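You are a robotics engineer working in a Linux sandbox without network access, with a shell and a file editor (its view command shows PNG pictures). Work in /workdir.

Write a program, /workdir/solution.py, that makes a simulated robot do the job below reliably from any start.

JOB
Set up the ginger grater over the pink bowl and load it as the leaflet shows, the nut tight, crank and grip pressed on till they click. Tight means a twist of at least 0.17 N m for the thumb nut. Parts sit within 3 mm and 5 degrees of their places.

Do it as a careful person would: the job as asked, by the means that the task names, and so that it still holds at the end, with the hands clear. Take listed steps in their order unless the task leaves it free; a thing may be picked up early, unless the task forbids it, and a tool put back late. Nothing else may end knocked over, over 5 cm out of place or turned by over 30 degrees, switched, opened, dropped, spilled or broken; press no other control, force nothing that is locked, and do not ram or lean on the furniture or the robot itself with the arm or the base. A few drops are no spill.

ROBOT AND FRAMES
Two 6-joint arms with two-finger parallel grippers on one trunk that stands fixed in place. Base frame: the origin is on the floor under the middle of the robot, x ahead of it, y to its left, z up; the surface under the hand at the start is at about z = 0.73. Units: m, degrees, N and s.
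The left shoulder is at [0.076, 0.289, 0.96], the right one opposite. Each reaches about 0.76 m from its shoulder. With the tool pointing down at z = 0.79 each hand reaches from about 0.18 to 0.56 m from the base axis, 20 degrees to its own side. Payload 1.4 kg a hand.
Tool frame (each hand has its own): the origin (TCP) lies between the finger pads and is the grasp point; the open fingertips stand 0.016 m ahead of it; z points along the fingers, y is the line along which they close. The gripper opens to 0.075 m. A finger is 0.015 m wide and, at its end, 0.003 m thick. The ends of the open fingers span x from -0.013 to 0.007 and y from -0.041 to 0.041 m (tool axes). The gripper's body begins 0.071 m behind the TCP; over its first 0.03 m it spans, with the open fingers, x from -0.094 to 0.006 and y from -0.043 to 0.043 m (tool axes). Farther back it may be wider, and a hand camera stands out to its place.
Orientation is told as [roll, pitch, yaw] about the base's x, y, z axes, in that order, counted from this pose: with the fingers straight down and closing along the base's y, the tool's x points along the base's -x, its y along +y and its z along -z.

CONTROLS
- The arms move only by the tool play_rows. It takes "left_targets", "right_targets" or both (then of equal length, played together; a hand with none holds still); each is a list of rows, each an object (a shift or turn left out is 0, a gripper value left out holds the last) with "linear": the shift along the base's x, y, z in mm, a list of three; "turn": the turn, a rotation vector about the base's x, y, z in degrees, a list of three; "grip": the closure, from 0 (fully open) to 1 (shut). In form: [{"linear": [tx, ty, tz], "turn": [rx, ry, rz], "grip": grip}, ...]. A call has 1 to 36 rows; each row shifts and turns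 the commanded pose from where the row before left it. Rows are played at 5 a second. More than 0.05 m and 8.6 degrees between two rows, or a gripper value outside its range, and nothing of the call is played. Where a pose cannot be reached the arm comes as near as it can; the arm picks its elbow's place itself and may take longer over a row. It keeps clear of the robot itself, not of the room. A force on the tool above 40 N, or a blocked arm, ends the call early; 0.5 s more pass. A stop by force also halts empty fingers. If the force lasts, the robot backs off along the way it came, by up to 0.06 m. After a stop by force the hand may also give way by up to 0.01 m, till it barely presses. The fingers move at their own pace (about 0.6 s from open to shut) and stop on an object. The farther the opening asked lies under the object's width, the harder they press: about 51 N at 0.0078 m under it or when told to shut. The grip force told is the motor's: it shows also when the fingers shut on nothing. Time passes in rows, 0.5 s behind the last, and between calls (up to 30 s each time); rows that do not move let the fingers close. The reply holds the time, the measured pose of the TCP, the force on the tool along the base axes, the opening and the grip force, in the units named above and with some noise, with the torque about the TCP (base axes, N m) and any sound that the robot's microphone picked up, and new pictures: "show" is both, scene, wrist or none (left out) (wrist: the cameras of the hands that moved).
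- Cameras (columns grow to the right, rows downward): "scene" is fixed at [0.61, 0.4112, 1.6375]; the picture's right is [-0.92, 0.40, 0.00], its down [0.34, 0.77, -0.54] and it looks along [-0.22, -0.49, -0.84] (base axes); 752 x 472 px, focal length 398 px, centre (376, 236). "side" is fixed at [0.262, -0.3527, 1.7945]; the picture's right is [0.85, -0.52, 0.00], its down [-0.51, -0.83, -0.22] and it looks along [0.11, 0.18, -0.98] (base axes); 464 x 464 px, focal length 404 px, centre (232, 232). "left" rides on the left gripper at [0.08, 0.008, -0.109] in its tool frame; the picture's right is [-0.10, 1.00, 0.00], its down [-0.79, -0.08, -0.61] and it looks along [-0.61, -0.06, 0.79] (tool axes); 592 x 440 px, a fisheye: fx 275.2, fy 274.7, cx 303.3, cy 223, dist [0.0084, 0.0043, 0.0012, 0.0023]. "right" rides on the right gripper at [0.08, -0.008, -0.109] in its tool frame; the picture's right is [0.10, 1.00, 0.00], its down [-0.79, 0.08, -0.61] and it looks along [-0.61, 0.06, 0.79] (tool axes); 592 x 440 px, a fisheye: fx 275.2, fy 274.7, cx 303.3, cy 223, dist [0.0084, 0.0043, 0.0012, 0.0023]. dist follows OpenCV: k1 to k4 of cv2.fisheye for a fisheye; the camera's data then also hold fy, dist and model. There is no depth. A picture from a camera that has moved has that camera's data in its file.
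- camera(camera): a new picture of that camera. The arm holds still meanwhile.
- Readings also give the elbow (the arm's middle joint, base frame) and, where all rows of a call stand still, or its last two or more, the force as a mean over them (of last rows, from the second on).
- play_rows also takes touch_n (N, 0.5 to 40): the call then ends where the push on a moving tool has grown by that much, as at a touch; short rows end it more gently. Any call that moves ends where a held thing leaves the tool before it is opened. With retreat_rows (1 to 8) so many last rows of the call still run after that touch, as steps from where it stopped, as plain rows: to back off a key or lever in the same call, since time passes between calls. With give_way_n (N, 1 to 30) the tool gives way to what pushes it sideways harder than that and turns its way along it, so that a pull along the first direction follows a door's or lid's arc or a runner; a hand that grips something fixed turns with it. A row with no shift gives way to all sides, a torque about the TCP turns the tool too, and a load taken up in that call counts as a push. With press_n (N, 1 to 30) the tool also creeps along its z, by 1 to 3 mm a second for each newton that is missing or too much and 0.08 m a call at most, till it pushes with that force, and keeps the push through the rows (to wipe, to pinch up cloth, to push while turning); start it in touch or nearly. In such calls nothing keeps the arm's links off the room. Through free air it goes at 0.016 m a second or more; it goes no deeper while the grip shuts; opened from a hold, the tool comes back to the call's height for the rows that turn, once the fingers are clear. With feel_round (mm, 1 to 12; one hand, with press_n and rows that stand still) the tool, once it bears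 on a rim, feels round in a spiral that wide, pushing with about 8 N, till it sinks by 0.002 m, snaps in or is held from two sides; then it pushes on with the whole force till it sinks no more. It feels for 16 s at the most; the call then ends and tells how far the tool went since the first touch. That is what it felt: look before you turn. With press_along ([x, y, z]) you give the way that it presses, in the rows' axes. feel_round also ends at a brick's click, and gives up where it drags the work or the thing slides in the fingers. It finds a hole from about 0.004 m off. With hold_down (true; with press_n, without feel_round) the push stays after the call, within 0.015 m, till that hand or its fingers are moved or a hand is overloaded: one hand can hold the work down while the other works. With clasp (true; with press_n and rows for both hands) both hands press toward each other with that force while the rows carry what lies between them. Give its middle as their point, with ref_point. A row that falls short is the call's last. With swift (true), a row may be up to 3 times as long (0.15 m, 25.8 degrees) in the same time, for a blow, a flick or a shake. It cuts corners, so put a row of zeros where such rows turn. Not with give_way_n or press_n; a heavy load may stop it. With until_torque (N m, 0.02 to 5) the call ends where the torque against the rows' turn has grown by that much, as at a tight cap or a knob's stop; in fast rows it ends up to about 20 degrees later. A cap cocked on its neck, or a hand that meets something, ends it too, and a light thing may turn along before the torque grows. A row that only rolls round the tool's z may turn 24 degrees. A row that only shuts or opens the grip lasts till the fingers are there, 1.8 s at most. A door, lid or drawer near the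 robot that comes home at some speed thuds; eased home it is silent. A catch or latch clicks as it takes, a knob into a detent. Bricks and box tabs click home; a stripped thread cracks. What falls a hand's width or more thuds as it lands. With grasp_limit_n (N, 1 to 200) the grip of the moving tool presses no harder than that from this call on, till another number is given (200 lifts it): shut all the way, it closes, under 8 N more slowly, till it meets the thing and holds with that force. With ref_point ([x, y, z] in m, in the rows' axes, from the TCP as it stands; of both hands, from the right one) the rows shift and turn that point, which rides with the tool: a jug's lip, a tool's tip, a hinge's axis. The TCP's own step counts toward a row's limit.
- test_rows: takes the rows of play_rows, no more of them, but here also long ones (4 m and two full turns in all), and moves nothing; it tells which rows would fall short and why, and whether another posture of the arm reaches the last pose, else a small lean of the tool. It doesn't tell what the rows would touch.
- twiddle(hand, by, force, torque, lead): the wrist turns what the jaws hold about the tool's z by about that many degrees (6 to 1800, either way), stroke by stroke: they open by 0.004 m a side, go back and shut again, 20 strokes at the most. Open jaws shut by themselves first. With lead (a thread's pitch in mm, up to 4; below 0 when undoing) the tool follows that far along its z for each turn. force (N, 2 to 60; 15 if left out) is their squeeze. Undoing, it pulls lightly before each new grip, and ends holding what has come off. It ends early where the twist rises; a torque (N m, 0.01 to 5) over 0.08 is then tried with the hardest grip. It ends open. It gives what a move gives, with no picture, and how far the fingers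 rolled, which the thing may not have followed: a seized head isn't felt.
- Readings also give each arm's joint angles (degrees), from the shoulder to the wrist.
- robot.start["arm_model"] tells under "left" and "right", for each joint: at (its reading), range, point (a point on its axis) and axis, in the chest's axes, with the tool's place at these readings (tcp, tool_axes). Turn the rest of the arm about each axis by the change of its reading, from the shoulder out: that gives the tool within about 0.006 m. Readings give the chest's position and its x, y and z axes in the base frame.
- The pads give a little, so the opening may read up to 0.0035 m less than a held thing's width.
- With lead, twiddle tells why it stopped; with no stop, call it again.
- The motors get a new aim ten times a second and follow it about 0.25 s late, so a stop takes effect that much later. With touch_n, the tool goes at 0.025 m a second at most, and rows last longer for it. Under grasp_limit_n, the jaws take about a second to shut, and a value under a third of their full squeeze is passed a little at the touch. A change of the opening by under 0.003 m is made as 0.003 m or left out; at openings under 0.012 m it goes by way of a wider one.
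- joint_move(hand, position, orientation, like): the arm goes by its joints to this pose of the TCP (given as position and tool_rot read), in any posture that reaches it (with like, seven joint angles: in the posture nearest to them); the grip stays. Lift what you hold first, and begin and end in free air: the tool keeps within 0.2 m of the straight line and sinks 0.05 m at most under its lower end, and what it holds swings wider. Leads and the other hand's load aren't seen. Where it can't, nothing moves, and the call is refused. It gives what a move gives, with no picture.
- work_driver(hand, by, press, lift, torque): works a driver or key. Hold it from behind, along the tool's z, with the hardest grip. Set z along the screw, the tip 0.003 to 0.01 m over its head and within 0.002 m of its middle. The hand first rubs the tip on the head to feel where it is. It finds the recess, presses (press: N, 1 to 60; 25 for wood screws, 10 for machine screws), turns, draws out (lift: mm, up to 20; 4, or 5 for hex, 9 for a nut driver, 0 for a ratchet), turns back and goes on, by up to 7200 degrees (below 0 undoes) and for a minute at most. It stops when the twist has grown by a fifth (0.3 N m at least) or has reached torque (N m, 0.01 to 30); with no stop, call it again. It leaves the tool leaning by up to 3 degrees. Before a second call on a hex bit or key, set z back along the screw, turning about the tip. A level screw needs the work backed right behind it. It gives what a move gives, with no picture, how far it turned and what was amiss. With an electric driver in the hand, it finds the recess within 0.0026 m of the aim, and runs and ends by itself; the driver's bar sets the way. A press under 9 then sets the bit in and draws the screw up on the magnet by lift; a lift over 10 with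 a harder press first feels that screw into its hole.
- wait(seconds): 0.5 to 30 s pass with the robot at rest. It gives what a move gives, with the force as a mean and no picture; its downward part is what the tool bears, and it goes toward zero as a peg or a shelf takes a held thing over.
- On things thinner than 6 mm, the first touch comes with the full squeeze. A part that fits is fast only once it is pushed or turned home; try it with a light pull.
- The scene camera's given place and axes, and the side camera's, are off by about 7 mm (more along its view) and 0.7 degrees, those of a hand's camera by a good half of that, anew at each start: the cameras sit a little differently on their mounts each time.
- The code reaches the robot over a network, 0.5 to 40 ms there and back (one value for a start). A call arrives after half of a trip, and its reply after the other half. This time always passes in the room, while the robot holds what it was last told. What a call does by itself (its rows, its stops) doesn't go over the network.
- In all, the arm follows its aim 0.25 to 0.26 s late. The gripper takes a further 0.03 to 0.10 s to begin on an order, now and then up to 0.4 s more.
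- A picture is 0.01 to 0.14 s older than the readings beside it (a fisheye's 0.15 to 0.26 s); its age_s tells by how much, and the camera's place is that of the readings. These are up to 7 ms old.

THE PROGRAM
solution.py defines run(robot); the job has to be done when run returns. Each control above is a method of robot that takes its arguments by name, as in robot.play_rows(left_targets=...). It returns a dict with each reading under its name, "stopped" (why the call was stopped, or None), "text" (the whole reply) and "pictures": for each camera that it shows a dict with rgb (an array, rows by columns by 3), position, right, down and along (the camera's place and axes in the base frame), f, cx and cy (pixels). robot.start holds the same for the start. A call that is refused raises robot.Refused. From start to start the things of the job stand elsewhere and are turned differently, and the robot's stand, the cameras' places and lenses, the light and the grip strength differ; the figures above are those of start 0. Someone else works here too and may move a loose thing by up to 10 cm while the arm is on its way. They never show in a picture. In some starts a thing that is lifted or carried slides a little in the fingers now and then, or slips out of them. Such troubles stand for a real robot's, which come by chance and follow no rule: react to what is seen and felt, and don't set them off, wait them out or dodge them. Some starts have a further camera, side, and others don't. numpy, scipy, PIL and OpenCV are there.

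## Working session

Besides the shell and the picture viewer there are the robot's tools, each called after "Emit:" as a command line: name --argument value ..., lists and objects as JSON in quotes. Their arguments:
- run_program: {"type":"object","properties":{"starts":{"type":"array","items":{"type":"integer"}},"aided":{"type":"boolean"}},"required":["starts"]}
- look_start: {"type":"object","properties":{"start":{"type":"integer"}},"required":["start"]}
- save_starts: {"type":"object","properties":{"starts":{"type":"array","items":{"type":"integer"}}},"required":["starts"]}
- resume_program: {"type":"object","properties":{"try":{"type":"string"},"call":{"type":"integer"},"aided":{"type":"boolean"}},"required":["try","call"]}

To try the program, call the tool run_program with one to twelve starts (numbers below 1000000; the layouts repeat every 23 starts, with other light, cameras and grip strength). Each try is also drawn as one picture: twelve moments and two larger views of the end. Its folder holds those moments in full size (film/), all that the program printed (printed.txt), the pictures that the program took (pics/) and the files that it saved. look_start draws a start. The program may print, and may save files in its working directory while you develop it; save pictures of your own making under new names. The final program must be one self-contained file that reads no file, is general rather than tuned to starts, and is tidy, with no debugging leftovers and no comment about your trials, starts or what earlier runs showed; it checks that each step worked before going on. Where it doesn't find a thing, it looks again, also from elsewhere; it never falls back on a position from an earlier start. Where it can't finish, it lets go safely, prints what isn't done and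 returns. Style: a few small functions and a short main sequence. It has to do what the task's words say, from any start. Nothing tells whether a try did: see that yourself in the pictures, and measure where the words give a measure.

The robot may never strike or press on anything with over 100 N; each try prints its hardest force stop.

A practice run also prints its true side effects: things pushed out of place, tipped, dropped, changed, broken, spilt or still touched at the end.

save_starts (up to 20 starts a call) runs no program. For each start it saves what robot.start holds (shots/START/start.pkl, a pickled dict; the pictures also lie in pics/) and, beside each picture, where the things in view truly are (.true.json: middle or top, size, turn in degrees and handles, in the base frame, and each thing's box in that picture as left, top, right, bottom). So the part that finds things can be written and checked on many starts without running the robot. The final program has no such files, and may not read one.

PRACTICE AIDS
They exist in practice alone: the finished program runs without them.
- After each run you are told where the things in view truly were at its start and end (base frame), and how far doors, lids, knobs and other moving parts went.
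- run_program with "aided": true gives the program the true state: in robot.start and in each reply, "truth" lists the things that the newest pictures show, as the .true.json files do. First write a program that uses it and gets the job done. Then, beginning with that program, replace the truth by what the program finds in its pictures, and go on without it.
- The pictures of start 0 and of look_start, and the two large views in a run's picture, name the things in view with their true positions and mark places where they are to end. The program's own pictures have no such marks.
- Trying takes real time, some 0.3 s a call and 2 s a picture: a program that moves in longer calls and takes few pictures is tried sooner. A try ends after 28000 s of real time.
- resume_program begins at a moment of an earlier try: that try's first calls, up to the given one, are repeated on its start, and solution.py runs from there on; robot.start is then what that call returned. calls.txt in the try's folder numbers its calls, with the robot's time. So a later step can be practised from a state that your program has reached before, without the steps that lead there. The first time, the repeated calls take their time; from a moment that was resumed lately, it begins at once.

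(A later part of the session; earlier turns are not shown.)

```bash
cd /workdir; ls; ls runs 2>/dev/null | tail -30; wc -l src/*; cat L
```

```text
B
L
S
T
dev
old
pics
runs
shots
solution.py
src
start0
v
057_start118
057_start119
057_start120
057_start121
057_start122
057_start124
058_start123
058_start125
058_start126
058_start127
058_start128
058_start129
058_start130
058_start131
058_start132
058_start133
058_start134
058_start135
059_start136
059_start137
059_start138
059_start139
059_start140
059_start141
059_start142
059_start143
059_start144
059_start145
059_start146
059_start147
    92 src/10_geometry.py
    43 src/15_kinematics.py
   126 src/20_shapes.py
   131 src/30_parts.py
   154 src/40_vision.py
   168 src/50_world.py
   187 src/60_arm.py
   169 src/65_plan.py
   144 src/67_grasps.py
   226 src/70_find.py
   284 src/75_handle.py
   136 src/76_base.py
    80 src/77_nut.py
   112 src/78_crank.py
    70 src/79_ginger.py
    50 src/80_job.py
  2172 total
#!/bin/bash
# L run [from [to]] : compact log
awk -v a=${2:-0} -v b=${3:-99999} '!($1+0>0) || ($1>=a && $1<=b)' /workdir/runs/$1*/log.txt | grep -v "${X:-> travel\|set_jaws\|> bring\|> take_hold\|> insert}" | sed 's/  */ /g; s/\[ /[/g; s/ \]/]/g' | cut -c1-${C:-150}
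```

```bash
cd /workdir; cat src/80_job* src/79_ginger*
```

```text
# ---------------------------------------------------------------- the job

def steps(w):
    """The steps in the leaflet's order, each a name, a function and its argument."""
    return [("finding the parts", survey, w),
            ("setting the base in reach", site_base, w),
            ("bowl", fit_on_base, Seat(w.bowl, w.base, shift(-39, 0, 15.7), 3, push=2)),
            ("column", fit_on_base, Seat(w.column, w.base, shift(60, -11, 15.2), 15.8)),
            ("thumb nut", fit_nut, w),
            ("housing", fit_part, Seat(w.housing, w.column, shift(-5.5, 11, 52), 18)),
            ("drum", fit_drum, w),
            ("crank", fit_crank, w),
            ("grip", fit_grip, w),
            ("letting the crank hang", hang_crank, w),
            ("hopper", fit_part, Seat(w.hopper, w.housing, shift(-1.5, 0, 83.6), 13.4, push=7)),
            ("first ginger", load_ginger, w.ginger),
            ("second ginger", load_ginger, w.second_ginger),
            ("pusher", fit_part, Seat(w.pusher, w.hopper, shift(z=29), 27, push=2))]


def free_hands(arms):
    """Puts down what the hands carry, and lets go of what they hold."""
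    for arm in arms * 3:
        with contextlib.suppress(Setback):
            if arm.held:
                put_aside(arm, free_spots(arm.held))
            elif arm.busy:
                let_go(arm)


def attempt(world, name, step, argument):
    """Tries a step a few times, and tells whether it worked. The drum stays held while the crank stands out sideways."""
    for _ in range(8):
        try:
            step(argument)
            return True
        except (Setback, world.robot.Refused) as trouble:
            print(f"{name}: {trouble}")
            free_hands([world.right] if name in ("crank", "grip") and world.crank.fitted else world.arms)
    return False


def run(robot):
    world = World(robot)
    left = [name for name, *_ in itertools.dropwhile(lambda step: attempt(world, *step), steps(world))]
    free_hands(world.arms)
    for arm in world.arms:
        with contextlib.suppress(Setback):
            rest(arm)
    print("Not done: " + ", ".join(left) if left else "The grater is set up and loaded.")
# ---------------------------------------------------------------- the ginger

def ginger_place(along):
    return shift(along, 0, -6)


def spot_ginger(ginger):
    """Looks down into the hopper for where along it a chunk has come to stand."""
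    world, hopper = ginger.world, ginger.world.hopper
    others = [t for t in world.things if t.parent is hopper and t is not ginger]
    free = [x for x in range(-16, 17, 4) if all(abs(x - other.place[0, 3]) > 18 for other in others)]
    for other in others:
        other.loosen(spread(2, 2, 0.5, 2, 2, 0))
    for arm in world.arms * 2 if free else ():
        rest(arm.other)
        point_camera(arm, hopper.middle, (), [*hopper.pose[:3, :2].T] * 2)
        view, eye = photograph(arm), arm.camera.pose
        observe(view, hopper, world.housing)
        guesses = {x: inv(arm.camera.pose) @ hopper.pose @ ginger_place(x) for x in free}
        fits = {x: fit(view, [(ginger.shape, EYE)], guess, spread(2, 2, 1, 3, 2, 1), guess, 0, blockers_for(eye, [ginger], [arm]))
                for x, guess in guesses.items()}
        along = max(fits, key=lambda x: fits[x].merit * fits[x].support)
        ginger.put(hopper, ginger_place(along), spread(2, 2, 0.5, 3, 2, 0))
        if observe(view, ginger, start=fits[along].pose).score > SEEN and all(observe(view, t).score > GLIMPSED for t in others):
            return
        arm.shun()
    raise Setback(f"the {ginger.name} is not seen standing in the hopper")


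def lower(arm, seat):
    """Takes the held chunk down as far as the fingers go freely into the hopper, since a longer fall may topple it."""
    for height in np.interp(range(14), (0, 10), (50, seat.short - 5)):
        nudge(arm, seat.over(height))
        if seat.miss[2] > height + 2 and arm.push[2] < -2.5:
            height = seat.miss[2] + 2
            drive({arm: arm.read}, 0.25)
            break
    settle(arm, seat.over(height), 1, 3)


def drop_in(arm, hopper):
    """Lets the chunk fall, and narrows the jaws again before they come out, since open ones may catch in the hopper and lift it."""
    arm.held.hang_on(hopper)
    arm.busy, width = False, arm.width
    for _ in range(6):
        drive({arm: arm.read}, 0.4)
        set_jaws(arm, width + 4.5)
        set_jaws(arm, 14, GINGER.squeeze)
        if arm.width < 17:
            break
        settle(arm, shift(z=4) @ arm.pose)
    glide(arm, arm.pose @ shift(z=-45))


def load_ginger(ginger):
    """Stands a chunk in the free end of the hopper."""
    world, hopper = ginger.world, ginger.world.hopper
    first = world.ginger.place[0, 3]
    along = 12.3 if ginger is world.ginger else -math.copysign(np.clip(24.3 - abs(first), 12, 16.5), first)
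    seats = [Seat(ginger, hopper, ginger_place(along), 62, short=short, spare=-5) for short in (19, 23, 27, 32, 38)]
    seat = next((seat for seat in seats if min(seat.costs(arm).min() for arm in world.arms) < 12), seats[-1])
    if not ginger.fitted:
        arm = fetch(ginger, seat.costs)
        carry_to(arm, seat)
        enter(arm, seat, 55)
        lower(arm, seat)
        drop_in(arm, hopper)
    spot_ginger(ginger)
```

```bash
cd /workdir; ls runs/059_start140; cat runs/059_start140/printed.txt | uniq | head -40; ./L 059_start140 | grep -v '^ *[0-9.]* *\(obs\|look\)' | wc -l
```

```text
calls.txt
film
film.png
log.txt
pics
printed.txt
rec.pkl
solution.py
setting the base in reach: a move was stopped: stopped in row 4 (left hand): the arm was blocked; the commanded pose is now the measured one
thumb nut: the robot was in its own way
thumb nut: the nut is not where it was
thumb nut: not found: nut
thumb nut: the nut is not where it was
Not done: thumb nut, housing, drum, crank, grip, letting the crank hang, hopper, first ginger, second ginger, pusher
3357
```

```bash
cd /workdir; cat src/76_base* src/77_nut*
```

```text
# ---------------------------------------------------------------- dragging the base to where both arms can work on it

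DRAG_WAYS, DRAG_STEPS = np.exp(1j * np.radians(np.arange(0, 360, 20))), np.arange(15.0, 166, 15)
FRICTION_RADIUS = 90


def flat(points):
    """Points on the table as complex numbers."""
    return points[..., 0] + 1j * points[..., 1]


def off_site(spot, heading):
    """Under 1 where every step of the job is in reach."""
    yaw = wrap(np.degrees(np.angle(heading)) + 108 - 0.06 * spot.imag)
    return (((spot.real - 395) / 70) ** 4 + ((spot.imag - 15) / 130) ** 4 + (yaw / 18) ** 4) ** 0.25


def drags_from(spot, heading):
    """The spots and headings that the base goes through, by start, post, direction of pull and step."""
    lever = (heading[:, None] * flat(POSTS))[:, :, None, None] / DRAG_WAYS[:, None]
    angle = 2 * np.arctan(np.tan(np.angle(lever) / 2) * np.exp(-abs(lever) * DRAG_STEPS / FRICTION_RADIUS ** 2))
    return np.broadcast_arrays(spot[:, None, None, None] + np.outer(DRAG_WAYS, DRAG_STEPS),
                               heading[:, None, None, None] * np.exp(1j * (angle - np.angle(lever))))


def base_gaps(things, spot, heading, front=100):
    """The gap between the base, which may be taken to reach farther at its crank end, and each thing."""
    gaps = []
    for thing in things:
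        points = np.unique((flat(at(thing.pose, thing.kind.skin)) / 8).round()) * 8
        local = (points[abs(points - points.mean()) >= np.median(abs(points - points.mean()))] - spot[..., None]) / heading[..., None]
        gaps.append(np.maximum(np.maximum(local.real - front, -local.real - 100), abs(local.imag) - 70).min(-1))
    return np.stack(gaps, -1)


def plan_drags(world, barred):
    """Few and short drags, each a post and a path, that bring the base on site; and the things that are in the way just now.
    No post is to be held at the barred spots."""
    things = [world.cradle, world.drum] + [t for t in world.loose if t not in (world.base, world.drum)]
    spot, heading = flat(world.base.pose[None, :3, 3]), flat(world.base.pose[None, :3, 0])
    margins, tolls = np.minimum(base_gaps(things, spot, heading) - 3, 22), np.array([9, 9] + [1.3] * (len(things) - 2))
    effort, hit, plans, best = np.zeros(1), np.zeros((1, len(things)), bool), [[]], (np.inf,)
    for depth in range(10):
        cramped, off = hit | (base_gaps(things, spot, heading, 165) < np.where(tolls < 9, 22, margins)), off_site(spot, heading)
        totals = effort + cramped @ tolls + off + 20 * np.maximum(off - (0.7 if depth else 1), 0) + 30 * (off > 1)
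        if totals.min() < best[0]:
            best = totals.min(), plans[totals.argmin()], cramped[totals.argmin()]
        if best[0] < effort.min() + 1.5:
            break
        spots, headings = drags_from(spot, heading)
        corners = spots[..., None] + headings[..., None] * (95 + 65j, 95 - 65j, -95 + 65j, -95 - 65j)
        posts = spots + headings * flat(POSTS)[:, None, None]
        risks = (np.maximum(-on_top(world, np.stack([corners.real, corners.imag], -1)) - 10, 0)
                 + np.maximum(np.hypot(posts.real - 60, abs(posts.imag) - 300) - 580, 0) ** 2 / 100
                 + np.maximum(270 - posts.real, 0) / 10 + 200 * (abs(posts[..., None] - barred) < 25).sum(-1))
        efforts = effort[:, None, None, None] + 1 + (DRAG_STEPS / 200) ** 2 + risks.cumsum(-1) / 10
        hits = hit[:, None, None, None] | np.logical_or.accumulate(base_gaps(things, spots, headings) < margins, -2)
        order = np.argsort((efforts + hits @ tolls + 0.6 * off_site(spots, headings)).ravel())[:20000]
        cells = (spots.ravel()[order] / 25).round() + 100 * (np.angle(headings.ravel()[order]) * 4).round()
        kept = np.unravel_index(order[np.sort(np.unique(cells, return_index=True)[1])[:200]], spots.shape)
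        plans = [plans[i] + [(post, spots[i, post, way, :step + 1], headings[i, post, way, :step + 1])] for i, post, way, step in zip(*kept)]
        spot, heading, effort, hit = spots[kept], headings[kept], efforts[kept], hits[kept]
    _, drags, cramped = best
    in_the_way = (base_gaps(things, *drags[0][1:]) < margins).any(0) if drags else cramped
    return drags, list(itertools.compress(things[2:], in_the_way[2:]))


def haul(arm, moves, way):
    """Takes the tool along a level path, leaning on the arm's springs as hard as the base's friction calls for."""
    start, force = arm.pose, 9 * way
    for move in [*moves, moves[-1] + 8 * unit(moves[-1])]:
        goal = arm.joints_for(shift(*move) @ start)
        for _ in range(14):
            drive({arm: goal + arm.strain(goal, force)}, 0.2)
            lag = (move + (start - arm.pose)[:3, 3]) * (1, 1, 0)
            if norm(force) > 32:
                raise Setback("the base does not slide")
            force = force + 0.1 * lag
            if norm(lag) < 11:
                break


def drag(world, post, spots, headings):
    """Drags the base by a post, or else tells the spots at which no hand can hold that post."""
    base, kind = world.base, POST_HOLDS[post]
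    moves = at(on_table(spots.real, spots.imag, np.angle(headings, deg=True)), [POSTS[post]])[:, 0] - at(base.pose, POSTS[post])
    moves[:, 2], way = 0, unit([spots[-1].real - base.pose[0, 3], spots[-1].imag - base.pose[1, 3], 0])
    ends = np.array([base.pose, shift(*moves[-1]) @ base.pose])
    costs = np.array([grasp_costs(arm, base, ends, (0, 0, 0), 24, 20 * way, kind)[:, 0] for arm in world.arms])
    totals = costs.max(1) - 6 * abs((base.pose @ kind.grasps)[:, :3, 1] @ way)
    if np.isinf(totals.min()):
        return [flat(at(ends[costs.min((0, 2)).argmax()], POSTS[post]))]
    arm = world.arms[totals.min(1).argmin()]
    rest(arm.other)
    take_hold(arm, base, shift(z=-2.5) @ kind.grasps[totals.min(0).argmin()], kind.widths[0])
    try:
        haul(arm, moves, way)
        lay_down(base, on_table(spots[-1].real, spots[-1].imag, np.angle(headings[-1], deg=True)), 15)
    finally:
        let_go(arm)
    return []


def shadowed(world):
    """The parts that will be hard to pick up once the grater stands on its base."""
    parts = [t for t in world.loose if t is not world.base]
    costs = {t: lifting_cost(t, *parts) for t in parts if t.kind in (CRANK, GRIP, HOPPER, GINGER, PUSHER)}
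    world.base.shape = TOWER
    things = [t for t in costs if lifting_cost(t, *parts) >= costs[t] + 2]
    world.base.shape = BASE.shape
    return things


def site_base(world):
    barred = []
    for _ in range(20):
        locate(world.base)
        drags, in_the_way = plan_drags(world, barred)
        path = [world.base.pose, *(on_table(s.real, s.imag, np.angle(h, deg=True)) for _, *way in drags for s, h in zip(*way))]
        world.kept = np.array([*path, path[-1] @ shift(90), path[-1] @ shift(-40)])
        if in_the_way := in_the_way or not drags and shadowed(world):
            clear_away(in_the_way[0])
        elif drags:
            barred += drag(world, *drags[0])
        else:
            return
    raise Setback("the base does not get to where both arms reach it")


def fit_on_base(seat):
    """Fits a part on the base, which is first brought back if it was not seen in its place."""
    if seat.host.known < 1:
        site_base(seat.host.world)
    fit_part(seat)


# ---------------------------------------------------------------- the thumb nut

UPRIGHT = NUT.grasps[:, 2, 2] < -0.999


def free_arc(arm, seat, grasp):
    """The longest clockwise run of turns, from the nut's seat, that the hand can make round it."""
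    angles = np.arange(0, -720, -5)
    joints = arm.joints_for(seat.pose @ turn("z", angles) @ grasp)
    hand, bowl = hand_balls(arm.links(joints)[-1], 31), arm.world.bowl
    free = (slack(joints) > 5) & (gap_to(obstacles(arm.world, seat.thing), *hand) > 2) & (gap_to([(bowl.shape, bowl.pose)], *hand) > 8)
    runs = [[angle for angle, _ in run] for good, run in itertools.groupby(zip(angles, free), lambda pair: pair[1]) if good]
    return max(runs, key=len, default=[0])


def twist(arm, axis, angle, push, stride=8):
    """Turns the tool clockwise round the z of a pose, and pushes down that z meanwhile. Tells the twist in N m that is left on it."""
    angles = np.linspace(0, -angle, 2 + int(abs(angle) / stride))
    goals = arm.joints_for(axis @ turn("z", angles) @ inv(axis) @ arm.pose)
    play({arm: goals + arm.strain(goals, -push * axis[:3, 2])})
    return (arm.aim - arm.read)[5] * STIFFNESS[5] / 1000


def start_nut(arm, seat):
    """Sets the held nut on the stud and turns it till a light pull no longer lifts it."""
    for _ in range(4):
        arc = free_arc(arm, seat, inv(seat.thing.place))
        seat.fold = seat.fold @ turn("z", arc[0])
        travel(arm, arm.joints_for(seat.over(seat.depth + 16)))
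        enter(arm, seat, seat.depth - 4)
        rest(arm.other)
        twist(arm, seat.pose, arc[0] - arc[-1], 4)
        drive({arm: arm.read})
        if slide(arm, seat.up, 7, 2) < 4:
            return seat.thing.hang_on(seat.host)
        glide(arm, shift(z=10) @ arm.pose)
    raise Setback("the nut does not catch its thread")


def regrip_nut(arm, seat, angle, squeeze):
    drive({arm: arm.read})
    set_jaws(arm, 32)
    tool = seat.pose @ shift(z=1.5) @ turn("z", angle) @ NUT.grasps[UPRIGHT][0]
    twist(arm, seat.pose, wrap(yaw_of(arm.pose) - yaw_of(tool) + 90) - 90, 0)
    settle(arm, tool, 1.2, 3)
    set_jaws(arm, 0, squeeze)
    if arm.width < 20:
        raise Setback("the fingers missed the nut")


def tighten(arm, seat):
    """Runs the nut down with a grip that slips before the thread suffers, and then measures the twist.
    The wrist's own friction adds up to 0.2 N m to what is measured."""
    arc, twists = free_arc(arm, seat, NUT.grasps[UPRIGHT][0]), [0, 0]
    if not arm.busy:
        take_hold(arm, seat.thing, inv(seat.thing.pose) @ seat.pose @ shift(z=1.5) @ turn("z", arc[0]) @ NUT.grasps[UPRIGHT][0], 24.2)
    for stroke in range(2800 // max(arc[0] - arc[-1] - 8, 25)):
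        regrip_nut(arm, seat, arc[0], 35)
        if stroke % 8 == 7:
            look(arm, seat.host)
        if twist(arm, seat.pose, arc[0] - arc[-1] - 5 * (stroke % 3), 0) > 0.17:
            regrip_nut(arm, seat, arc[0], 200)
            twists.append(0)
            for _ in itertools.takewhile(lambda _: twists[-1] < 0.48, arc[1:]):
                twists[-1] = max(twists[-1], twist(arm, seat.pose, 5, 0))
            if twists[-1] >= 0.48 or min(twists[-3:]) > 0.37:
                return
    raise Setback("the nut does not get tight")


def fit_nut(world):
    seat = Seat(world.nut, world.base, shift(60, -52.1, 22.4), 9.3, handicap=np.where(UPRIGHT, 0, np.inf))
    arm = seat.arm = max(world.arms, key=lambda arm: len(free_arc(arm, seat, NUT.grasps[UPRIGHT][0])))
    if not world.nut.fitted:
        start_nut(fetch(world.nut, seat.costs), seat)
    tighten(arm, seat)
    let_go(arm)
    confirm(seat)
```

```bash
cd /workdir; cat src/75_handle* src/70_find*
```

```text
# ---------------------------------------------------------------- picking up and putting down

class Seat:
    """Where a thing belongs on its host, and for how long a stretch it slides in; the first grasp may leave it short by so much,
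    and the jaws have so much to spare for letting go."""

    def __init__(self, thing, host, place, depth, push=9, clear=20, mouth=8, short=0, spare=12, handicap=0, arm=None):
        self.thing, self.host, self.place, self.depth, self.push, self.short = thing, host, place, depth, push, short
        self.clear, self.mouth, self.spare, self.handicap, self.arm, self.fold = depth + clear, depth + mouth, spare, handicap, arm, EYE

    @property
    def pose(self):
        return self.host.pose @ self.place @ self.fold

    @property
    def miss(self):
        return to_step(inv(self.pose) @ self.thing.pose)

    @property
    def up(self):
        return (EYE if self.host is self.thing.world else self.pose)[:3, 2]

    def over(self, height, aside=EYE):
        """The pose of the tool that holds the thing so high over the seat."""
        return shift(*height * self.up) @ self.pose @ aside @ inv(self.thing.place)

    def costs(self, arm):
        pose = self.pose @ shift(z=self.short)
        costs = grasp_costs(arm, self.thing, [pose], pose[:3, 2] * (self.clear - self.short), self.spare - 2)[0].min(0)
        return costs + (self.handicap if self.arm in (None, arm) else np.inf)


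def look(arm, *things):
    """Takes a picture, and tells how well it shows the last of the things."""
    view, world = photograph(arm), arm.world
    grater = [t for t in world.things if t is world.base or t.fitted]
    together = list(dict.fromkeys(t for t in (*things, *grater) if t in grater))
    if things[0] in grater and len(together) > 1:
        observe(view, *together)
    return [observe(view, thing).score for thing in things][-1]


def make_sure(arm, thing):
    """Checks from close by that a loose thing is still there, and lies the way round that it was taken to."""
    view, eye, twin = photograph(arm), arm.camera.pose, thing.kind.twin
    found = observe(view, thing)
    if found.score < SEEN:
        thing.known, thing.lead = 0.01, 0.0
        arm.shun()
        raise Setback(f"the {thing.name} is not where it was")
    if twin is not None:
        turned = best_fit(view, [(thing.shape, EYE)], found.pose @ twin, spread(2, 2), blockers_for(eye, [thing], [arm]))
        if turned.merit > found.merit + 0.07:
            lay_down(thing, thing.pose @ twin, 4)
            thing.lead = 1.0
            raise Setback(f"the {thing.name} lies the other way round")


def take_hold(arm, thing, grasp, width):
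    set_jaws(arm, opening(width))
    travel(arm, arm.joints_for(thing.pose @ grasp @ shift(z=-50)))
    for back in (22, 0, 0):
        if back and not thing.fitted:
            make_sure(arm, thing)
        else:
            look(arm, thing)
        glide(arm, thing.pose @ grasp @ shift(z=-back))
    settle(arm, thing.pose @ grasp)
    arm.busy = True
    set_jaws(arm, 0, thing.kind.squeeze)
    if not -min(4.5, 0.75 * width) < arm.width - width < 3:
        arm.shun()
        raise Setback(f"the fingers did not close on the {thing.name}")


def pick(arm, thing, grasp, width):
    take_hold(arm, thing, grasp, width)
    thing.hang_on(arm)
    thing.loosen(spread(1.5, 3))
    arm.pinch = arm.width
    glide(arm, shift(*LIFT) @ arm.pose)
    look(arm, thing)


def let_go(arm, parent=None, spare=14):
    drive({arm: arm.read}, 0.4)
    if arm.held:
        arm.held.hang_on(parent)
    arm.busy = False
    set_jaws(arm, arm.width + spare)
    glide(arm, arm.pose @ shift(z=-45))


def carry_to(arm, seat):
    """Carries the held thing to just over its seat, turned the way that suits the arm best."""
    thing = seat.thing
    joints = arm.joints_for(np.array([seat.over(height, thing.kind.folds) for height in (seat.short, seat.clear)]))
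    room, gap = slack(joints).min(0), elbow_room(arm, thing, joints[0], arm.width + seat.spare)
    best = np.argmax(np.minimum(room, 20) + gap - norm(joints[0] - arm.read) / 20 + 10 * np.minimum(np.minimum(room, gap), 3))
    seat.fold = seat.fold @ thing.kind.folds[best]
    travel(arm, joints[1, best])


def set_down(arm, pose):
    thing = arm.held
    seat = Seat(thing, arm.world, pose, 0, clear=LIFT[2])
    carry_to(arm, seat)
    look(arm, thing)
    with contextlib.suppress(Blocked):
        glide(arm, seat.over(16))
        for height in (12, 8, 5):
            nudge(arm, seat.over(height))
        slide(arm, -seat.up, 16, 2)
    let_go(arm, arm.world)
    lay_down(thing, at_rest(thing, shift(*(thing.pose - pose)[:3, 3]) @ pose), 8)
    thing.rests = thing.kind.falls if thing.fallen else thing.kind.rests


def rake_path(arm, thing):
    """A mark, and joint angles that lay the fingertips over a thing's far edge, by choice near an end, and draw them back."""
    world, (x, y, _) = arm.world, thing.middle - SHOULDER[arm.side]
    outward = shift(*thing.middle) @ turn("z", np.degrees(math.atan2(y, x)))
    points = np.mgrid[-40:60, -22:23:22, -20:50].reshape(3, -1).T
    points = points[thing.shape.gap(at(inv(thing.pose) @ outward, points)) < 0]
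    edges = [max(points[points[:, 1] == side], key=sum) for side in np.unique(points[:, 1])]
    tools = np.array([shift(*edge) @ turn("y", pitch) @ turn("z", roll) @ shift(z=-16)
                      for edge in edges for pitch in range(115, 175, 3) for roll in (-90, 90)])
    joints = arm.joints_for(outward @ shift((6, 6, -35, -75), 0, (24, 0, 0, 0))[:, None] @ tools)
    gaps = elbow_room(arm, thing, joints.reshape(-1, 6), 0).reshape(4, -1).min(0)
    fixtures = obstacles(world, thing, *(t for t in world.loose if t not in (world.base, world.drum)))
    free = (slack(joints).min(0) > 2) & (gap_to(fixtures, *arm_balls(arm, joints.reshape(-1, 6), 0)).reshape(4, -1).min(0) > 8)
    marks = np.where(free, np.minimum(gaps, 25) + abs(tools[:, 1, 3]) / 3, -np.inf)
    return marks.max(), joints[:, marks.argmax()]


def rake(thing):
    """Draws a thing that no grasp reaches nearer, or first makes room for that."""
    world = thing.world
    mark, path, arm = max(((*rake_path(arm, thing), arm) for arm in world.arms if not arm.busy), key=lambda plan: plan[0])
    if np.isinf(mark):
        raise Setback(f"the {thing.name} is out of reach")
    over, touch, _, end = arm.links(path)[-1]
    for other in world.loose:
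        if other not in (thing, world.base, world.drum) and gap_to([(other.shape, other.pose)], *arm_balls(arm, path, 0)).min() < 10:
            return clear_away(other, on_table(*other.middle[:2]), on_table(*end[:2, 3]))
    over, pull = inv(thing.pose) @ over, (end - touch)[:3, 3]
    rest(arm.other)
    set_jaws(arm, 0)
    travel(arm, path[0])
    look(arm, thing)
    settle(arm, thing.pose @ over)
    slide(arm, -EYE[2, :3], 35, 2)
    goals = arm.joints_for(shift(*np.outer(pull, np.linspace(0, 1, 20))) @ arm.pose)
    play({arm: goals + arm.strain(goals, 2 * unit(pull) - (0, 0, 3))})
    glide(arm, shift(*LIFT) @ arm.pose)
    lay_down(thing, shift(*pull / 2) @ thing.pose)


def fetch(thing, goal, pick_up=True):
    """Hands a thing on by way of the table till one grasp takes it to its goal. Tells the arm for that grasp."""
    for _ in range(8):
        locate(thing)
        if neighbour := hindrance(thing):
            clear_away(neighbour, on_table(*thing.middle[:2]), on_table(*neighbour.middle[:2]))
            continue
        if np.isinf(lifting_cost(thing)) and (thing.fallen or thing.middle[2] < TABLE + 16):
            rake(thing)
            continue
        arm, grasp, width, stop = next_hop(thing, goal)
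        if stop is not None or pick_up:
            rest(arm.other)
            pick(arm, thing, grasp, width)
        if stop is None:
            return arm
        set_down(arm, stop)
    raise Setback(f"the {thing.name} does not get to where it is needed")


def put_aside(arm, spots):
    """Sets the held thing down on the handiest of the spots."""
    thing = arm.held
    joints = arm.joints_for((shift(z=[[0], [LIFT[2]]]) @ spots)[:, :, None] @ thing.kind.folds @ inv(thing.place))
    room = slack(joints).min(0)
    spot, fold = np.nonzero(room > 2)
    gap = elbow_room(arm, thing, joints[0, spot, fold], arm.width + 14)
    if not (gap > 2).any():
        raise Setback(f"there is no room to put the {thing.name} down")
    costs = 10 / room[spot, fold] + 12 / np.maximum(gap - 2, 0.01) + norm(spots[spot, :3, 3] - thing.middle) / 300
    set_down(arm, spots[spot[costs.argmin()]])


def clear_away(thing, *kept):
    spots = free_spots(thing, *kept)
    put_aside(fetch(thing, lambda arm: grasp_costs(arm, thing, spots[:60], LIFT).min((0, 1), initial=np.inf)), spots)


# ---------------------------------------------------------------- fitting things

def watch(seat, arms):
    return max(look(arm, seat.host, seat.thing) for arm in arms)


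def frame_mouth(arm, seat):
    """Brings the other hand's camera to bear on where the thing goes in."""
    mouth = at(seat.pose, (0, 0, seat.mouth))
    across = [seat.up, unit(mouth - arm.camera.pose[:3, 3])]
    if not arm.other.busy:
        with contextlib.suppress(Blocked):
            point_camera(arm.other, mouth, [seat.thing, seat.host], across, booked=[arm.joints_for(seat.over(seat.short))])
    watch(seat, [arm.other])


def enter(arm, seat, until):
    """Finds the way into the seat by light touches that spiral out from where the pictures show it."""
    watch(seat, [arm])
    frame_mouth(arm, seat)
    if all(look(each, seat.host) < (GLIMPSED if seat.host.fitted else SEEN) for each in (arm.other, arm)):
        seat.host.known = 0.01
        raise Setback(f"the {seat.host.name} is not where it was")
    glide(arm, seat.over(seat.depth + 9))
    for touch in range(16):
        if touch % 6 == 5:
            frame_mouth(arm, seat)
        aside = turn("z", 137.5 * touch) @ shift(0.55 * touch ** 0.5) @ turn("z", 1.2 * math.sin(touch) - 137.5 * touch)
        for height in (6, 4.5, 3, 1.5, 0):
            nudge(arm, seat.over(seat.depth + height, aside))
            if height == 6:
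                hover = arm.aim
            if height == 6 and touch % 3 == 2 or height in (6, 3) and touch == 0:
                watch(seat, arm.world.arms)
        trim = arm.aim - arm.read
        slide(arm, -seat.up, seat.miss[2] - until, 2)
        if seat.miss[2] < until + 2:
            return drive({arm: arm.read + trim}, 0.25)
        drive({arm: hover + (hover - arm.read) / 2}, 0.25)
        seat.thing.loosen(spread(0.3, 0.7))
    raise Setback(f"the {seat.thing.name} does not go in")


def wobble(arm, seat):
    """Frees a thing that jams on its way in, and keeps the push on it meanwhile."""
    sides = turn("z", np.arange(13) * 60)
    goals = arm.joints_for(seat.over(seat.miss[2], sides @ turn("x", [2] * 12 + [0]) @ inv(sides)))
    play({arm: arm.aim + goals - goals[-1]})


def insert(arm, seat):
    carry_to(arm, seat)
    enter(arm, seat, max(seat.depth - 7, 0))
    for push in (seat.push, 2):
        slide(arm, -seat.up, seat.miss[2] + 4, push)
        if seat.miss[2] < max(2.5, seat.depth / 8):
            break
        wobble(arm, seat)
    if seat.miss[2] > max(3, seat.depth / 5):
        arm.shun()
        slide(arm, seat.up, seat.clear - seat.miss[2], 15)
        raise Setback(f"the {seat.thing.name} sticks")
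    let_go(arm, seat.host)
    confirm(seat)


def fit_part(seat):
    insert(fetch(seat.thing, seat.costs), seat)


def confirm(seat):
    """Takes the thing as fitted, if a camera sees it so."""
    thing, arms = seat.thing, seat.thing.world.arms
    play = spread(0.6, 0.6, 4, 2, 2, 3) if seat.short else spread(0.4, 0.5)
    thing.put(seat.host, seat.place @ shift(z=np.clip(seat.miss[2], 0, seat.short)), play)
    seat.host.loosen(spread(0.5, 0.8) * seat.host.fitted)
    score = watch(seat, arms)
    for arm in arms * 2:
        if score < SEEN and not arm.busy:
            with contextlib.suppress(Blocked):
                rest(arm.other)
                point_camera(arm, thing.middle, [thing], [unit(thing.middle - arm.camera.pose[:3, 3])])
                score = max(score, watch(seat, [arm]))
    if score < GLIMPSED:
        lose(thing)
        raise Setback(f"the {thing.name} is not seen in its place")


# ---------------------------------------------------------------- finding things

LEVELS = [(RED, (0.5, 2), 1), (PINK, (0.7,), 1), (TAN, (0.5, 1.2, 2.2), 1), (GLASS, (0.5, 1.1), 9), (DARK, (0.9, 1.3), 9), (DARK, (0.4,), 1)]


def patches(view):
    """The tint and the convex outline of each coloured patch that stands mostly free of others, largest first."""
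    found, coloured = [], cv2.dilate(view.tints[[RED, PINK]].max(0), np.ones((3, 3)))
    for tint, levels, bridge in LEVELS:
        for level in levels:
            mask = view.tints[tint] > level + (tint == DARK) * coloured
            mask = cv2.morphologyEx(mask.astype(np.uint8), cv2.MORPH_OPEN, np.ones((3, 3)))
            mask = cv2.morphologyEx(mask, cv2.MORPH_CLOSE, np.ones((bridge, bridge)))
            for edge in cv2.findContours(mask, cv2.RETR_EXTERNAL, cv2.CHAIN_APPROX_NONE)[0]:
                outline = cv2.convexHull(edge)[:, 0].astype(np.float32)
                area, centre = cv2.contourArea(outline), centre_of(outline)
                if area < 40 or any(t == tint and abs(a / area - 1) < 0.2 and norm(c - centre) < 4 for a, c, t, _ in found):
                    continue
                if tint == DARK and (sample(view.tints[DARK], edge + 5 * unit(edge - centre)) > 0.5).mean() > 0.55:
                    continue
                if tint in (RED, PINK) or (sample(coloured, edge + 3 * unit(edge - centre)) > 0.5).mean() < 0.25:
                    found.append((area, centre, tint, outline))
    return [patch[2:] for patch in sorted(found, key=lambda patch: -patch[0])]


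def centre_of(outline):
    moments = cv2.moments(outline)
    return np.array([moments["m10"], moments["m01"]], np.float32) / (moments["m00"] + 1e-9)


def likeness(view, patch, pose, outline):
    """How much an outline has in common with that of a shape's tinted patch, middle on middle."""
    own = cv2.convexHull(view.project(at(pose, patch)).astype(np.float32))[:, 0]
    common = cv2.intersectConvexConvex(own - centre_of(own), outline - centre_of(outline))[0]
    return common / (cv2.contourArea(own) + cv2.contourArea(outline) - common)


def lay_on_ray(thing, eye, ray, stance, point):
    """The pose on the table in which a point of a thing in the given stance lies on a camera's ray.
    What has been dropped may lie on the base instead."""
    point, ray, base = at(stance, point), eye[:3, :3] @ ray, thing.world.base
    low, high = (eye[:3, 3] + ray * (floor + point[2] - eye[2, 3]) / min(ray[2], -0.1) for floor in (TABLE, TABLE + 18))
    on_base = thing.dropped and base.known and (abs(at(inv(base.pose), high)[:2]) < base.shape.half[:2]).all()
    return shift(*(high if on_base else low) - point) @ stance


def perched(thing, pose):
    return at(pose, thing.shape.corners)[:, 2].min() > TABLE + 8


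def sighting(view, outline, thing, patch, pose):
    """A patch read as a thing near some pose: how well it fits, the kind, the pose on the table, the pose in the camera's frame."""
    eye, shape = view.camera.pose, thing.shape
    matrix = carry(inv(pose) @ shift(*at(pose, patch.mean(0))))
    doubt = matrix @ (spread(5, 5, 5, 2, 2, 10) + ASKEW * perched(thing, pose)) @ matrix.T
    found = fit(view, [(shape, EYE)], inv(eye) @ pose, doubt, inv(eye) @ pose, 8)
    quality = found.merit * likeness(view, patch, found.pose, outline) ** 0.5 * found.support / (found.support + 6)
    way, stance = stance_near(thing.rests, eye @ found.pose)
    pose = lay_on_ray(thing, eye, unit(at(found.pose, shape.middle)), stance, shape.middle)
    return quality * (1 if way < len(thing.kind.rests) else 1.05 if thing.kind is NUT else 0.93), thing.kind, pose, found.pose


def sightings(view, outline, thing, patch):
    """The ways to read a patch as a thing."""
    eye, kind, world = view.camera.pose, thing.kind, thing.world
    ray, middle = view.rays(centre_of(outline)), (patch.max(0) + patch.min(0)) / 2
    poses = [lay_on_ray(thing, eye, ray, turn("z", yaw) @ rest, middle)
             for rest in thing.rests for yaw in range(0, 360 // len(kind.folds) if rest[2, 2] > 0.9 else 360, 15)]
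    spot = poses[0][:3, 3]
    if spot[0] < 135 or unit(spot - eye[:3, 3])[2] > -0.45 or min(norm(spot - shoulder) for shoulder in SHOULDER.values()) > 850:
        return []
    if len(world.table) and on_top(world, spot[None]) < -130:
        return []
    alike = np.array([likeness(view, patch, inv(eye) @ pose, outline) for pose in poses])
    found = [sighting(view, outline, thing, patch, poses[i]) for i in np.argsort(-alike)[:6 + 4 * len(thing.rests)]
             if alike[i] > max(0.5, alike.max() - 0.2)]
    if found and kind.twin is not None:
        found.append(sighting(view, outline, thing, patch, eye @ max(found, key=lambda s: s[0])[3] @ kind.twin))
    return [s for s in found if s[0] > 0.35]


def turned_alike(kind, pose, other):
    return np.trace(inv(pose) @ other @ kind.folds, axis1=1, axis2=2).max() > 3.8


def lay_down(thing, pose, doubt=30):
    thing.put(thing.world, pose, spread(0))
    thing.loosen(spread(doubt, doubt, 0.3, 0.5, 0.5, doubt / 2) + ASKEW * perched(thing, pose))
    thing.fallen = abs(pose[2, 2] - thing.kind.rests[0, 2, 2]) > 0.3


def lose(thing):
    """Takes a thing to lie somewhere under where it was last."""
    lay_down(thing, on_table(*thing.pose[:2, 3]) @ thing.kind.rests[0])
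    thing.known, thing.lead, thing.rests = 0.01, 0.0, thing.kind.falls


def take_in(view, found):
    """Takes in the readings of one patch, best first. What more pictures show, and show better, overrules the rest."""
    world, (quality, kind, pose, _) = view.camera.world, found[0]
    spot = at(pose, kind.shape.middle)
    world.sighted.append((quality, view.number, kind, spot))
    backing = sorted(s[:2] for s in world.sighted if s[2] is kind and norm(s[3] - spot) < 35)
    evidence = sum({number: quality for quality, number in backing}.values())
    apart = {t: norm(t.middle - spot) for t in world.things if t.known}
    rivals = [t for t in apart if apart[t] < (40 if t.kind is kind else 22) and t is not world.cradle]
    thing = min((t for t in world.loose if t.kind is kind), key=lambda t: apart[t] - 99 if t in rivals else t.known)
    if thing not in rivals:
        if any(t.known > evidence or t not in world.loose for t in [thing, *rivals]):
            return
        for rival in rivals:
            rival.known = 0.0
        lay_down(thing, pose)
        thing.lead = 0.0
    for_it, against = ([s for s in found if s[1] is kind and turned_alike(kind, s[2], thing.pose) == alike] + [(0.3,)]
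                       for alike in (True, False))
    thing.lead += for_it[0][0] - against[0][0]
    if thing.lead < 0:
        thing.lead, for_it = -thing.lead, against
        lay_down(thing, for_it[0][2])
    if len(for_it) > 1:
        thing.known = max(thing.known, evidence)
        observe(view, thing, start=for_it[0][3])


def blank_known(view):
    """Takes the colour out of whatever in a picture is accounted for, so that a thing that has fallen against it stands out."""
    world, masks = view.camera.world, np.zeros(view.tints.shape, np.uint8)
    for thing in sorted((t for t in world.things if t.known >= 1 and not t.dropped), key=lambda t: (t is world.cradle, -norm(t.shape.half))):
        if thing is world.cradle or thing.fitted or observe(view, thing).score > SEEN or thing is world.base:
            corners = at(inv(view.camera.pose) @ thing.pose, thing.shape.corners)
            if corners[:, 2].min() > 0 and thing.kind is not HOPPER:
                for tint in {RED: [RED], PINK: [PINK]}.get(thing.shape.tint, [TAN, DARK, GLASS]):
                    cv2.fillConvexPoly(masks[tint], cv2.convexHull(view.project(corners).round().astype(np.int32)), 1)
    view.tints *= [1 - cv2.dilate(mask, np.ones((3, 3))) for mask in masks]


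def scan(view):
    """Takes in every loose thing that a picture shows."""
    world = view.camera.world
    if any(t.dropped for t in world.loose):
        blank_known(view)
    for tint, outline in patches(view):
        things = {t.kind: t for t in sorted(world.loose, key=lambda t: len(t.rests)) if t.shape.tint == tint}
        if found := [s for thing in things.values() for patch in thing.shape.patches for s in sightings(view, outline, thing, patch)]:
            take_in(view, sorted(found, key=lambda s: -s[0]))


def nearest_arm(thing):
    return min(thing.world.arms, key=lambda arm: (arm.busy, norm(thing.middle - SHOULDER[arm.side])))


def close_look(arm, thing):
    rest(arm.other)
    point_camera(arm, thing.middle, [thing], unit(arm.world.chance.normal(EYE[:2, :3], 0.5)), 150 + norm(thing.shape.half))
    return photograph(arm)


def inspect(thing):
    """Looks at a loose thing from near by, and forgets it if it is not seen."""
    world, spot, known = thing.world, thing.middle, thing.known
    view, thing.known = close_look(nearest_arm(thing), thing), 0.01
    world.sighted = [s for s in world.sighted if norm(s[3] - spot) > 35]
    scan(view)
    if thing.known < 0.5:
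        found = observe(view, thing)
        thing.known = 0.6 * (found.score > SEEN + 2.5 / (found.support + 1))
    if thing.known and norm(thing.middle - spot) < 35:
        thing.known += known
    elif len(world.table) and thing.kind not in (BASE, DRUM):
        thing.rests = thing.kind.falls
        scan(view)


def overviews(world):
    """Takes the two cameras over the table in turn, three times in slightly different ways."""
    for offset, farther in ((0, 0), (12, 110), (-12, 0)):
        for arm, outward in ((world.left, 1), (world.right, -1)):
            for bearing, reach, rise, tilt in ((0, 330, 60, 18), (35, 320, 60, 12), (0, 240, -20, -15), (-35, 300, 60, 12)):
                tool = shift(*SHOULDER[arm.side]) @ turn("z", bearing * outward + offset) @ shift(reach + farther, 0, rise)
                with contextlib.suppress(Setback):
                    rest(arm.other)
                    travel(arm, arm.joints_for(tool @ turn("y", 180 - tilt - offset / 2)).clip(LOWEST + 3, HIGHEST - 3))
                    yield photograph(arm)
            for _ in range(2 * any(t.dropped for t in world.loose)):
                with contextlib.suppress(Setback):
                    yield close_look(arm, world.base)


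def find(*things):
    """Looks round till the things are known, and which way round they lie."""
    views, looks = overviews(things[0].world), dict.fromkeys(things, 0)
    for count in itertools.count():
        while unsure := [t for t in things if t.known and (t.known < 1 or t.lead < 0.12) and looks[t] < 4]:
            if count < 8 and len(things) > 1:
                break
            looks[unsure[0]] += 1
            with contextlib.suppress(Setback):
                inspect(unsure[0])
        missing = [t.name for t in things if t.known < 1]
        if not missing and not unsure:
            return
        if not (view := next(views, None)):
            raise Setback("not found: " + ", ".join(missing))
        scan(view)


def locate(thing):
    """Makes sure of a loose thing before it is picked up, and of any other that has been lost."""
    for each in [t for t in thing.world.loose if t.known < 1 and t is not thing] + [thing]:
        if each.known:
            inspect(each)
        find(each)


def survey(world):
    for arm in world.arms:
        rest(arm)
        calibrate_camera(arm)
    find(*world.loose)
    world.cradle.put(world.drum, inv(CRADLED), spread(0))
    world.cradle.hang_on(world)
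    world.cradle.known = 1.0
    world.table = np.vstack([at(t.pose, t.shape.corners)[:, :2] for t in world.things])
```

```bash
cd /workdir; cat B; echo; cat S; echo; ./L 059_start140 | grep -n -i '> \(fit_on_base\|fit_nut\|site_base\|start_nut\|tighten\|fetch\|confirm\|set_down\|put_aside\|pick\|clear_away\|drag\|free_hands\|let_go\|enter\)\|setback\|blocked' | uniq | head -90
```

```text
#!/bin/bash
# B run pattern n : the n lines before each matching setback
X="${X:-set_jaws\|> take_hold\|> insert\|grp \|> scan\|> find\|> frame_m}" C=${C:-115} /workdir/L $1 | grep -m${M:-1} -B$3 "SETBACK.*$2"

#!/bin/bash
X='> travel\|set_jaws\|> bring\|> take_hold\|> insert\|see \|grp \|> scan\|> find\|> frame_m\|> confirm'"${Y:+\\|$Y}" /workdir/L "$@"

91: 21 > drag _ 0 .. ..
96: 40 > let_go right
105: 45 > drag _ 1 .. ..
110: 64 > let_go right
121: 69 > drag _ 0 .. ..
125: 85 !! play_rows stopped in row 4 (left hand): the arm was blocked; the commanded pose is now the measured one stopped in row 4 (left hand): the arm w
127: 85 > let_go left
128: 88 SETBACK a move was stopped: stopped in row 4 (left hand): the arm was blocked; the commanded pose is now the measured one
138: 91 > drag _ 1 .. ..
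143: 112 > let_go right
161: 117 > fetch bowl _
170: 120 > pick left bowl [-52.5 -30.3 59.9 87.8 152.1 10.6] 4
175: 135 > enter left _ 0
196: 154 > let_go left base
197: 157 > confirm _
207: 159 > fetch column _
219: 162 > pick right column [1.4 11. 47.9 179.3 -0. -15.7] 30
226: 178 > enter right _ 8.80
254: 207 > let_go right base
255: 210 > confirm _
265: 212 > fetch nut _
273: 216 > pick right nut [-4.2 4.2 23.4 58. 140. -15.5] 24.20
278: 230 > set_down right [350.5 168.2 730. 0. 0. 135.3]
281: 241 > let_go right _
286: 248 > pick left nut [0. 0. 22. 173.9 46.6 -0.] 24.20
291: 259 > start_nut left _
292: 263 > enter left _ 5.30
322: 292 SETBACK the robot was in its own way
323: 292 > put_aside left ..
324: 292 > set_down left [386. 153.1 730. 0. 0. 135.6]
325: 293 SETBACK the robot was in its own way
326: 293 > put_aside left ..
327: 293 > set_down left [378.1 159.9 730. 0. 0. -48.3]
328: 295 SETBACK the left arm was held up
329: 295 > put_aside left ..
330: 295 > set_down left [352.8 163.8 730. 0. 0. -75.9]
334: 304 > let_go left _
336: 307 > fetch nut _
791: 391 > pick left nut [-13. 0. 9.5 127.3 -0. 127.3] 24.20
796: 403 > set_down left [529.7 210.3 742.1 -76.6 64.2 76.6]
799: 414 > let_go left _
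870: 427 > pick left nut [-13. 0. 9.5 127.3 -0. 127.3] 24.20
875: 439 > set_down left [500. 147.9 742.1 -98.1 44.9 98.1]
878: 450 > let_go left _
892: 455 > pick left nut [-9.2 0. 20.7 163.1 -0. 76.1] 24.20
894: 459 SETBACK the nut is not where it was
895: 459 > fetch nut _
1348: 546 SETBACK not found: nut
1349: 546 > fetch nut _
1795: 627 SETBACK not found: nut
1796: 627 > fetch nut _
2212: 704 SETBACK not found: nut
2213: 704 > fetch nut _
2697: 793 SETBACK not found: nut
2698: 793 > fetch nut _
3192: 879 SETBACK not found: nut
3193: 879 > fetch nut _
3353: 909 > pick left nut [-12.2 0. 5.1 103.2 -0. 147.4] 24.20
3355: 913 SETBACK the nut is not where it was
```

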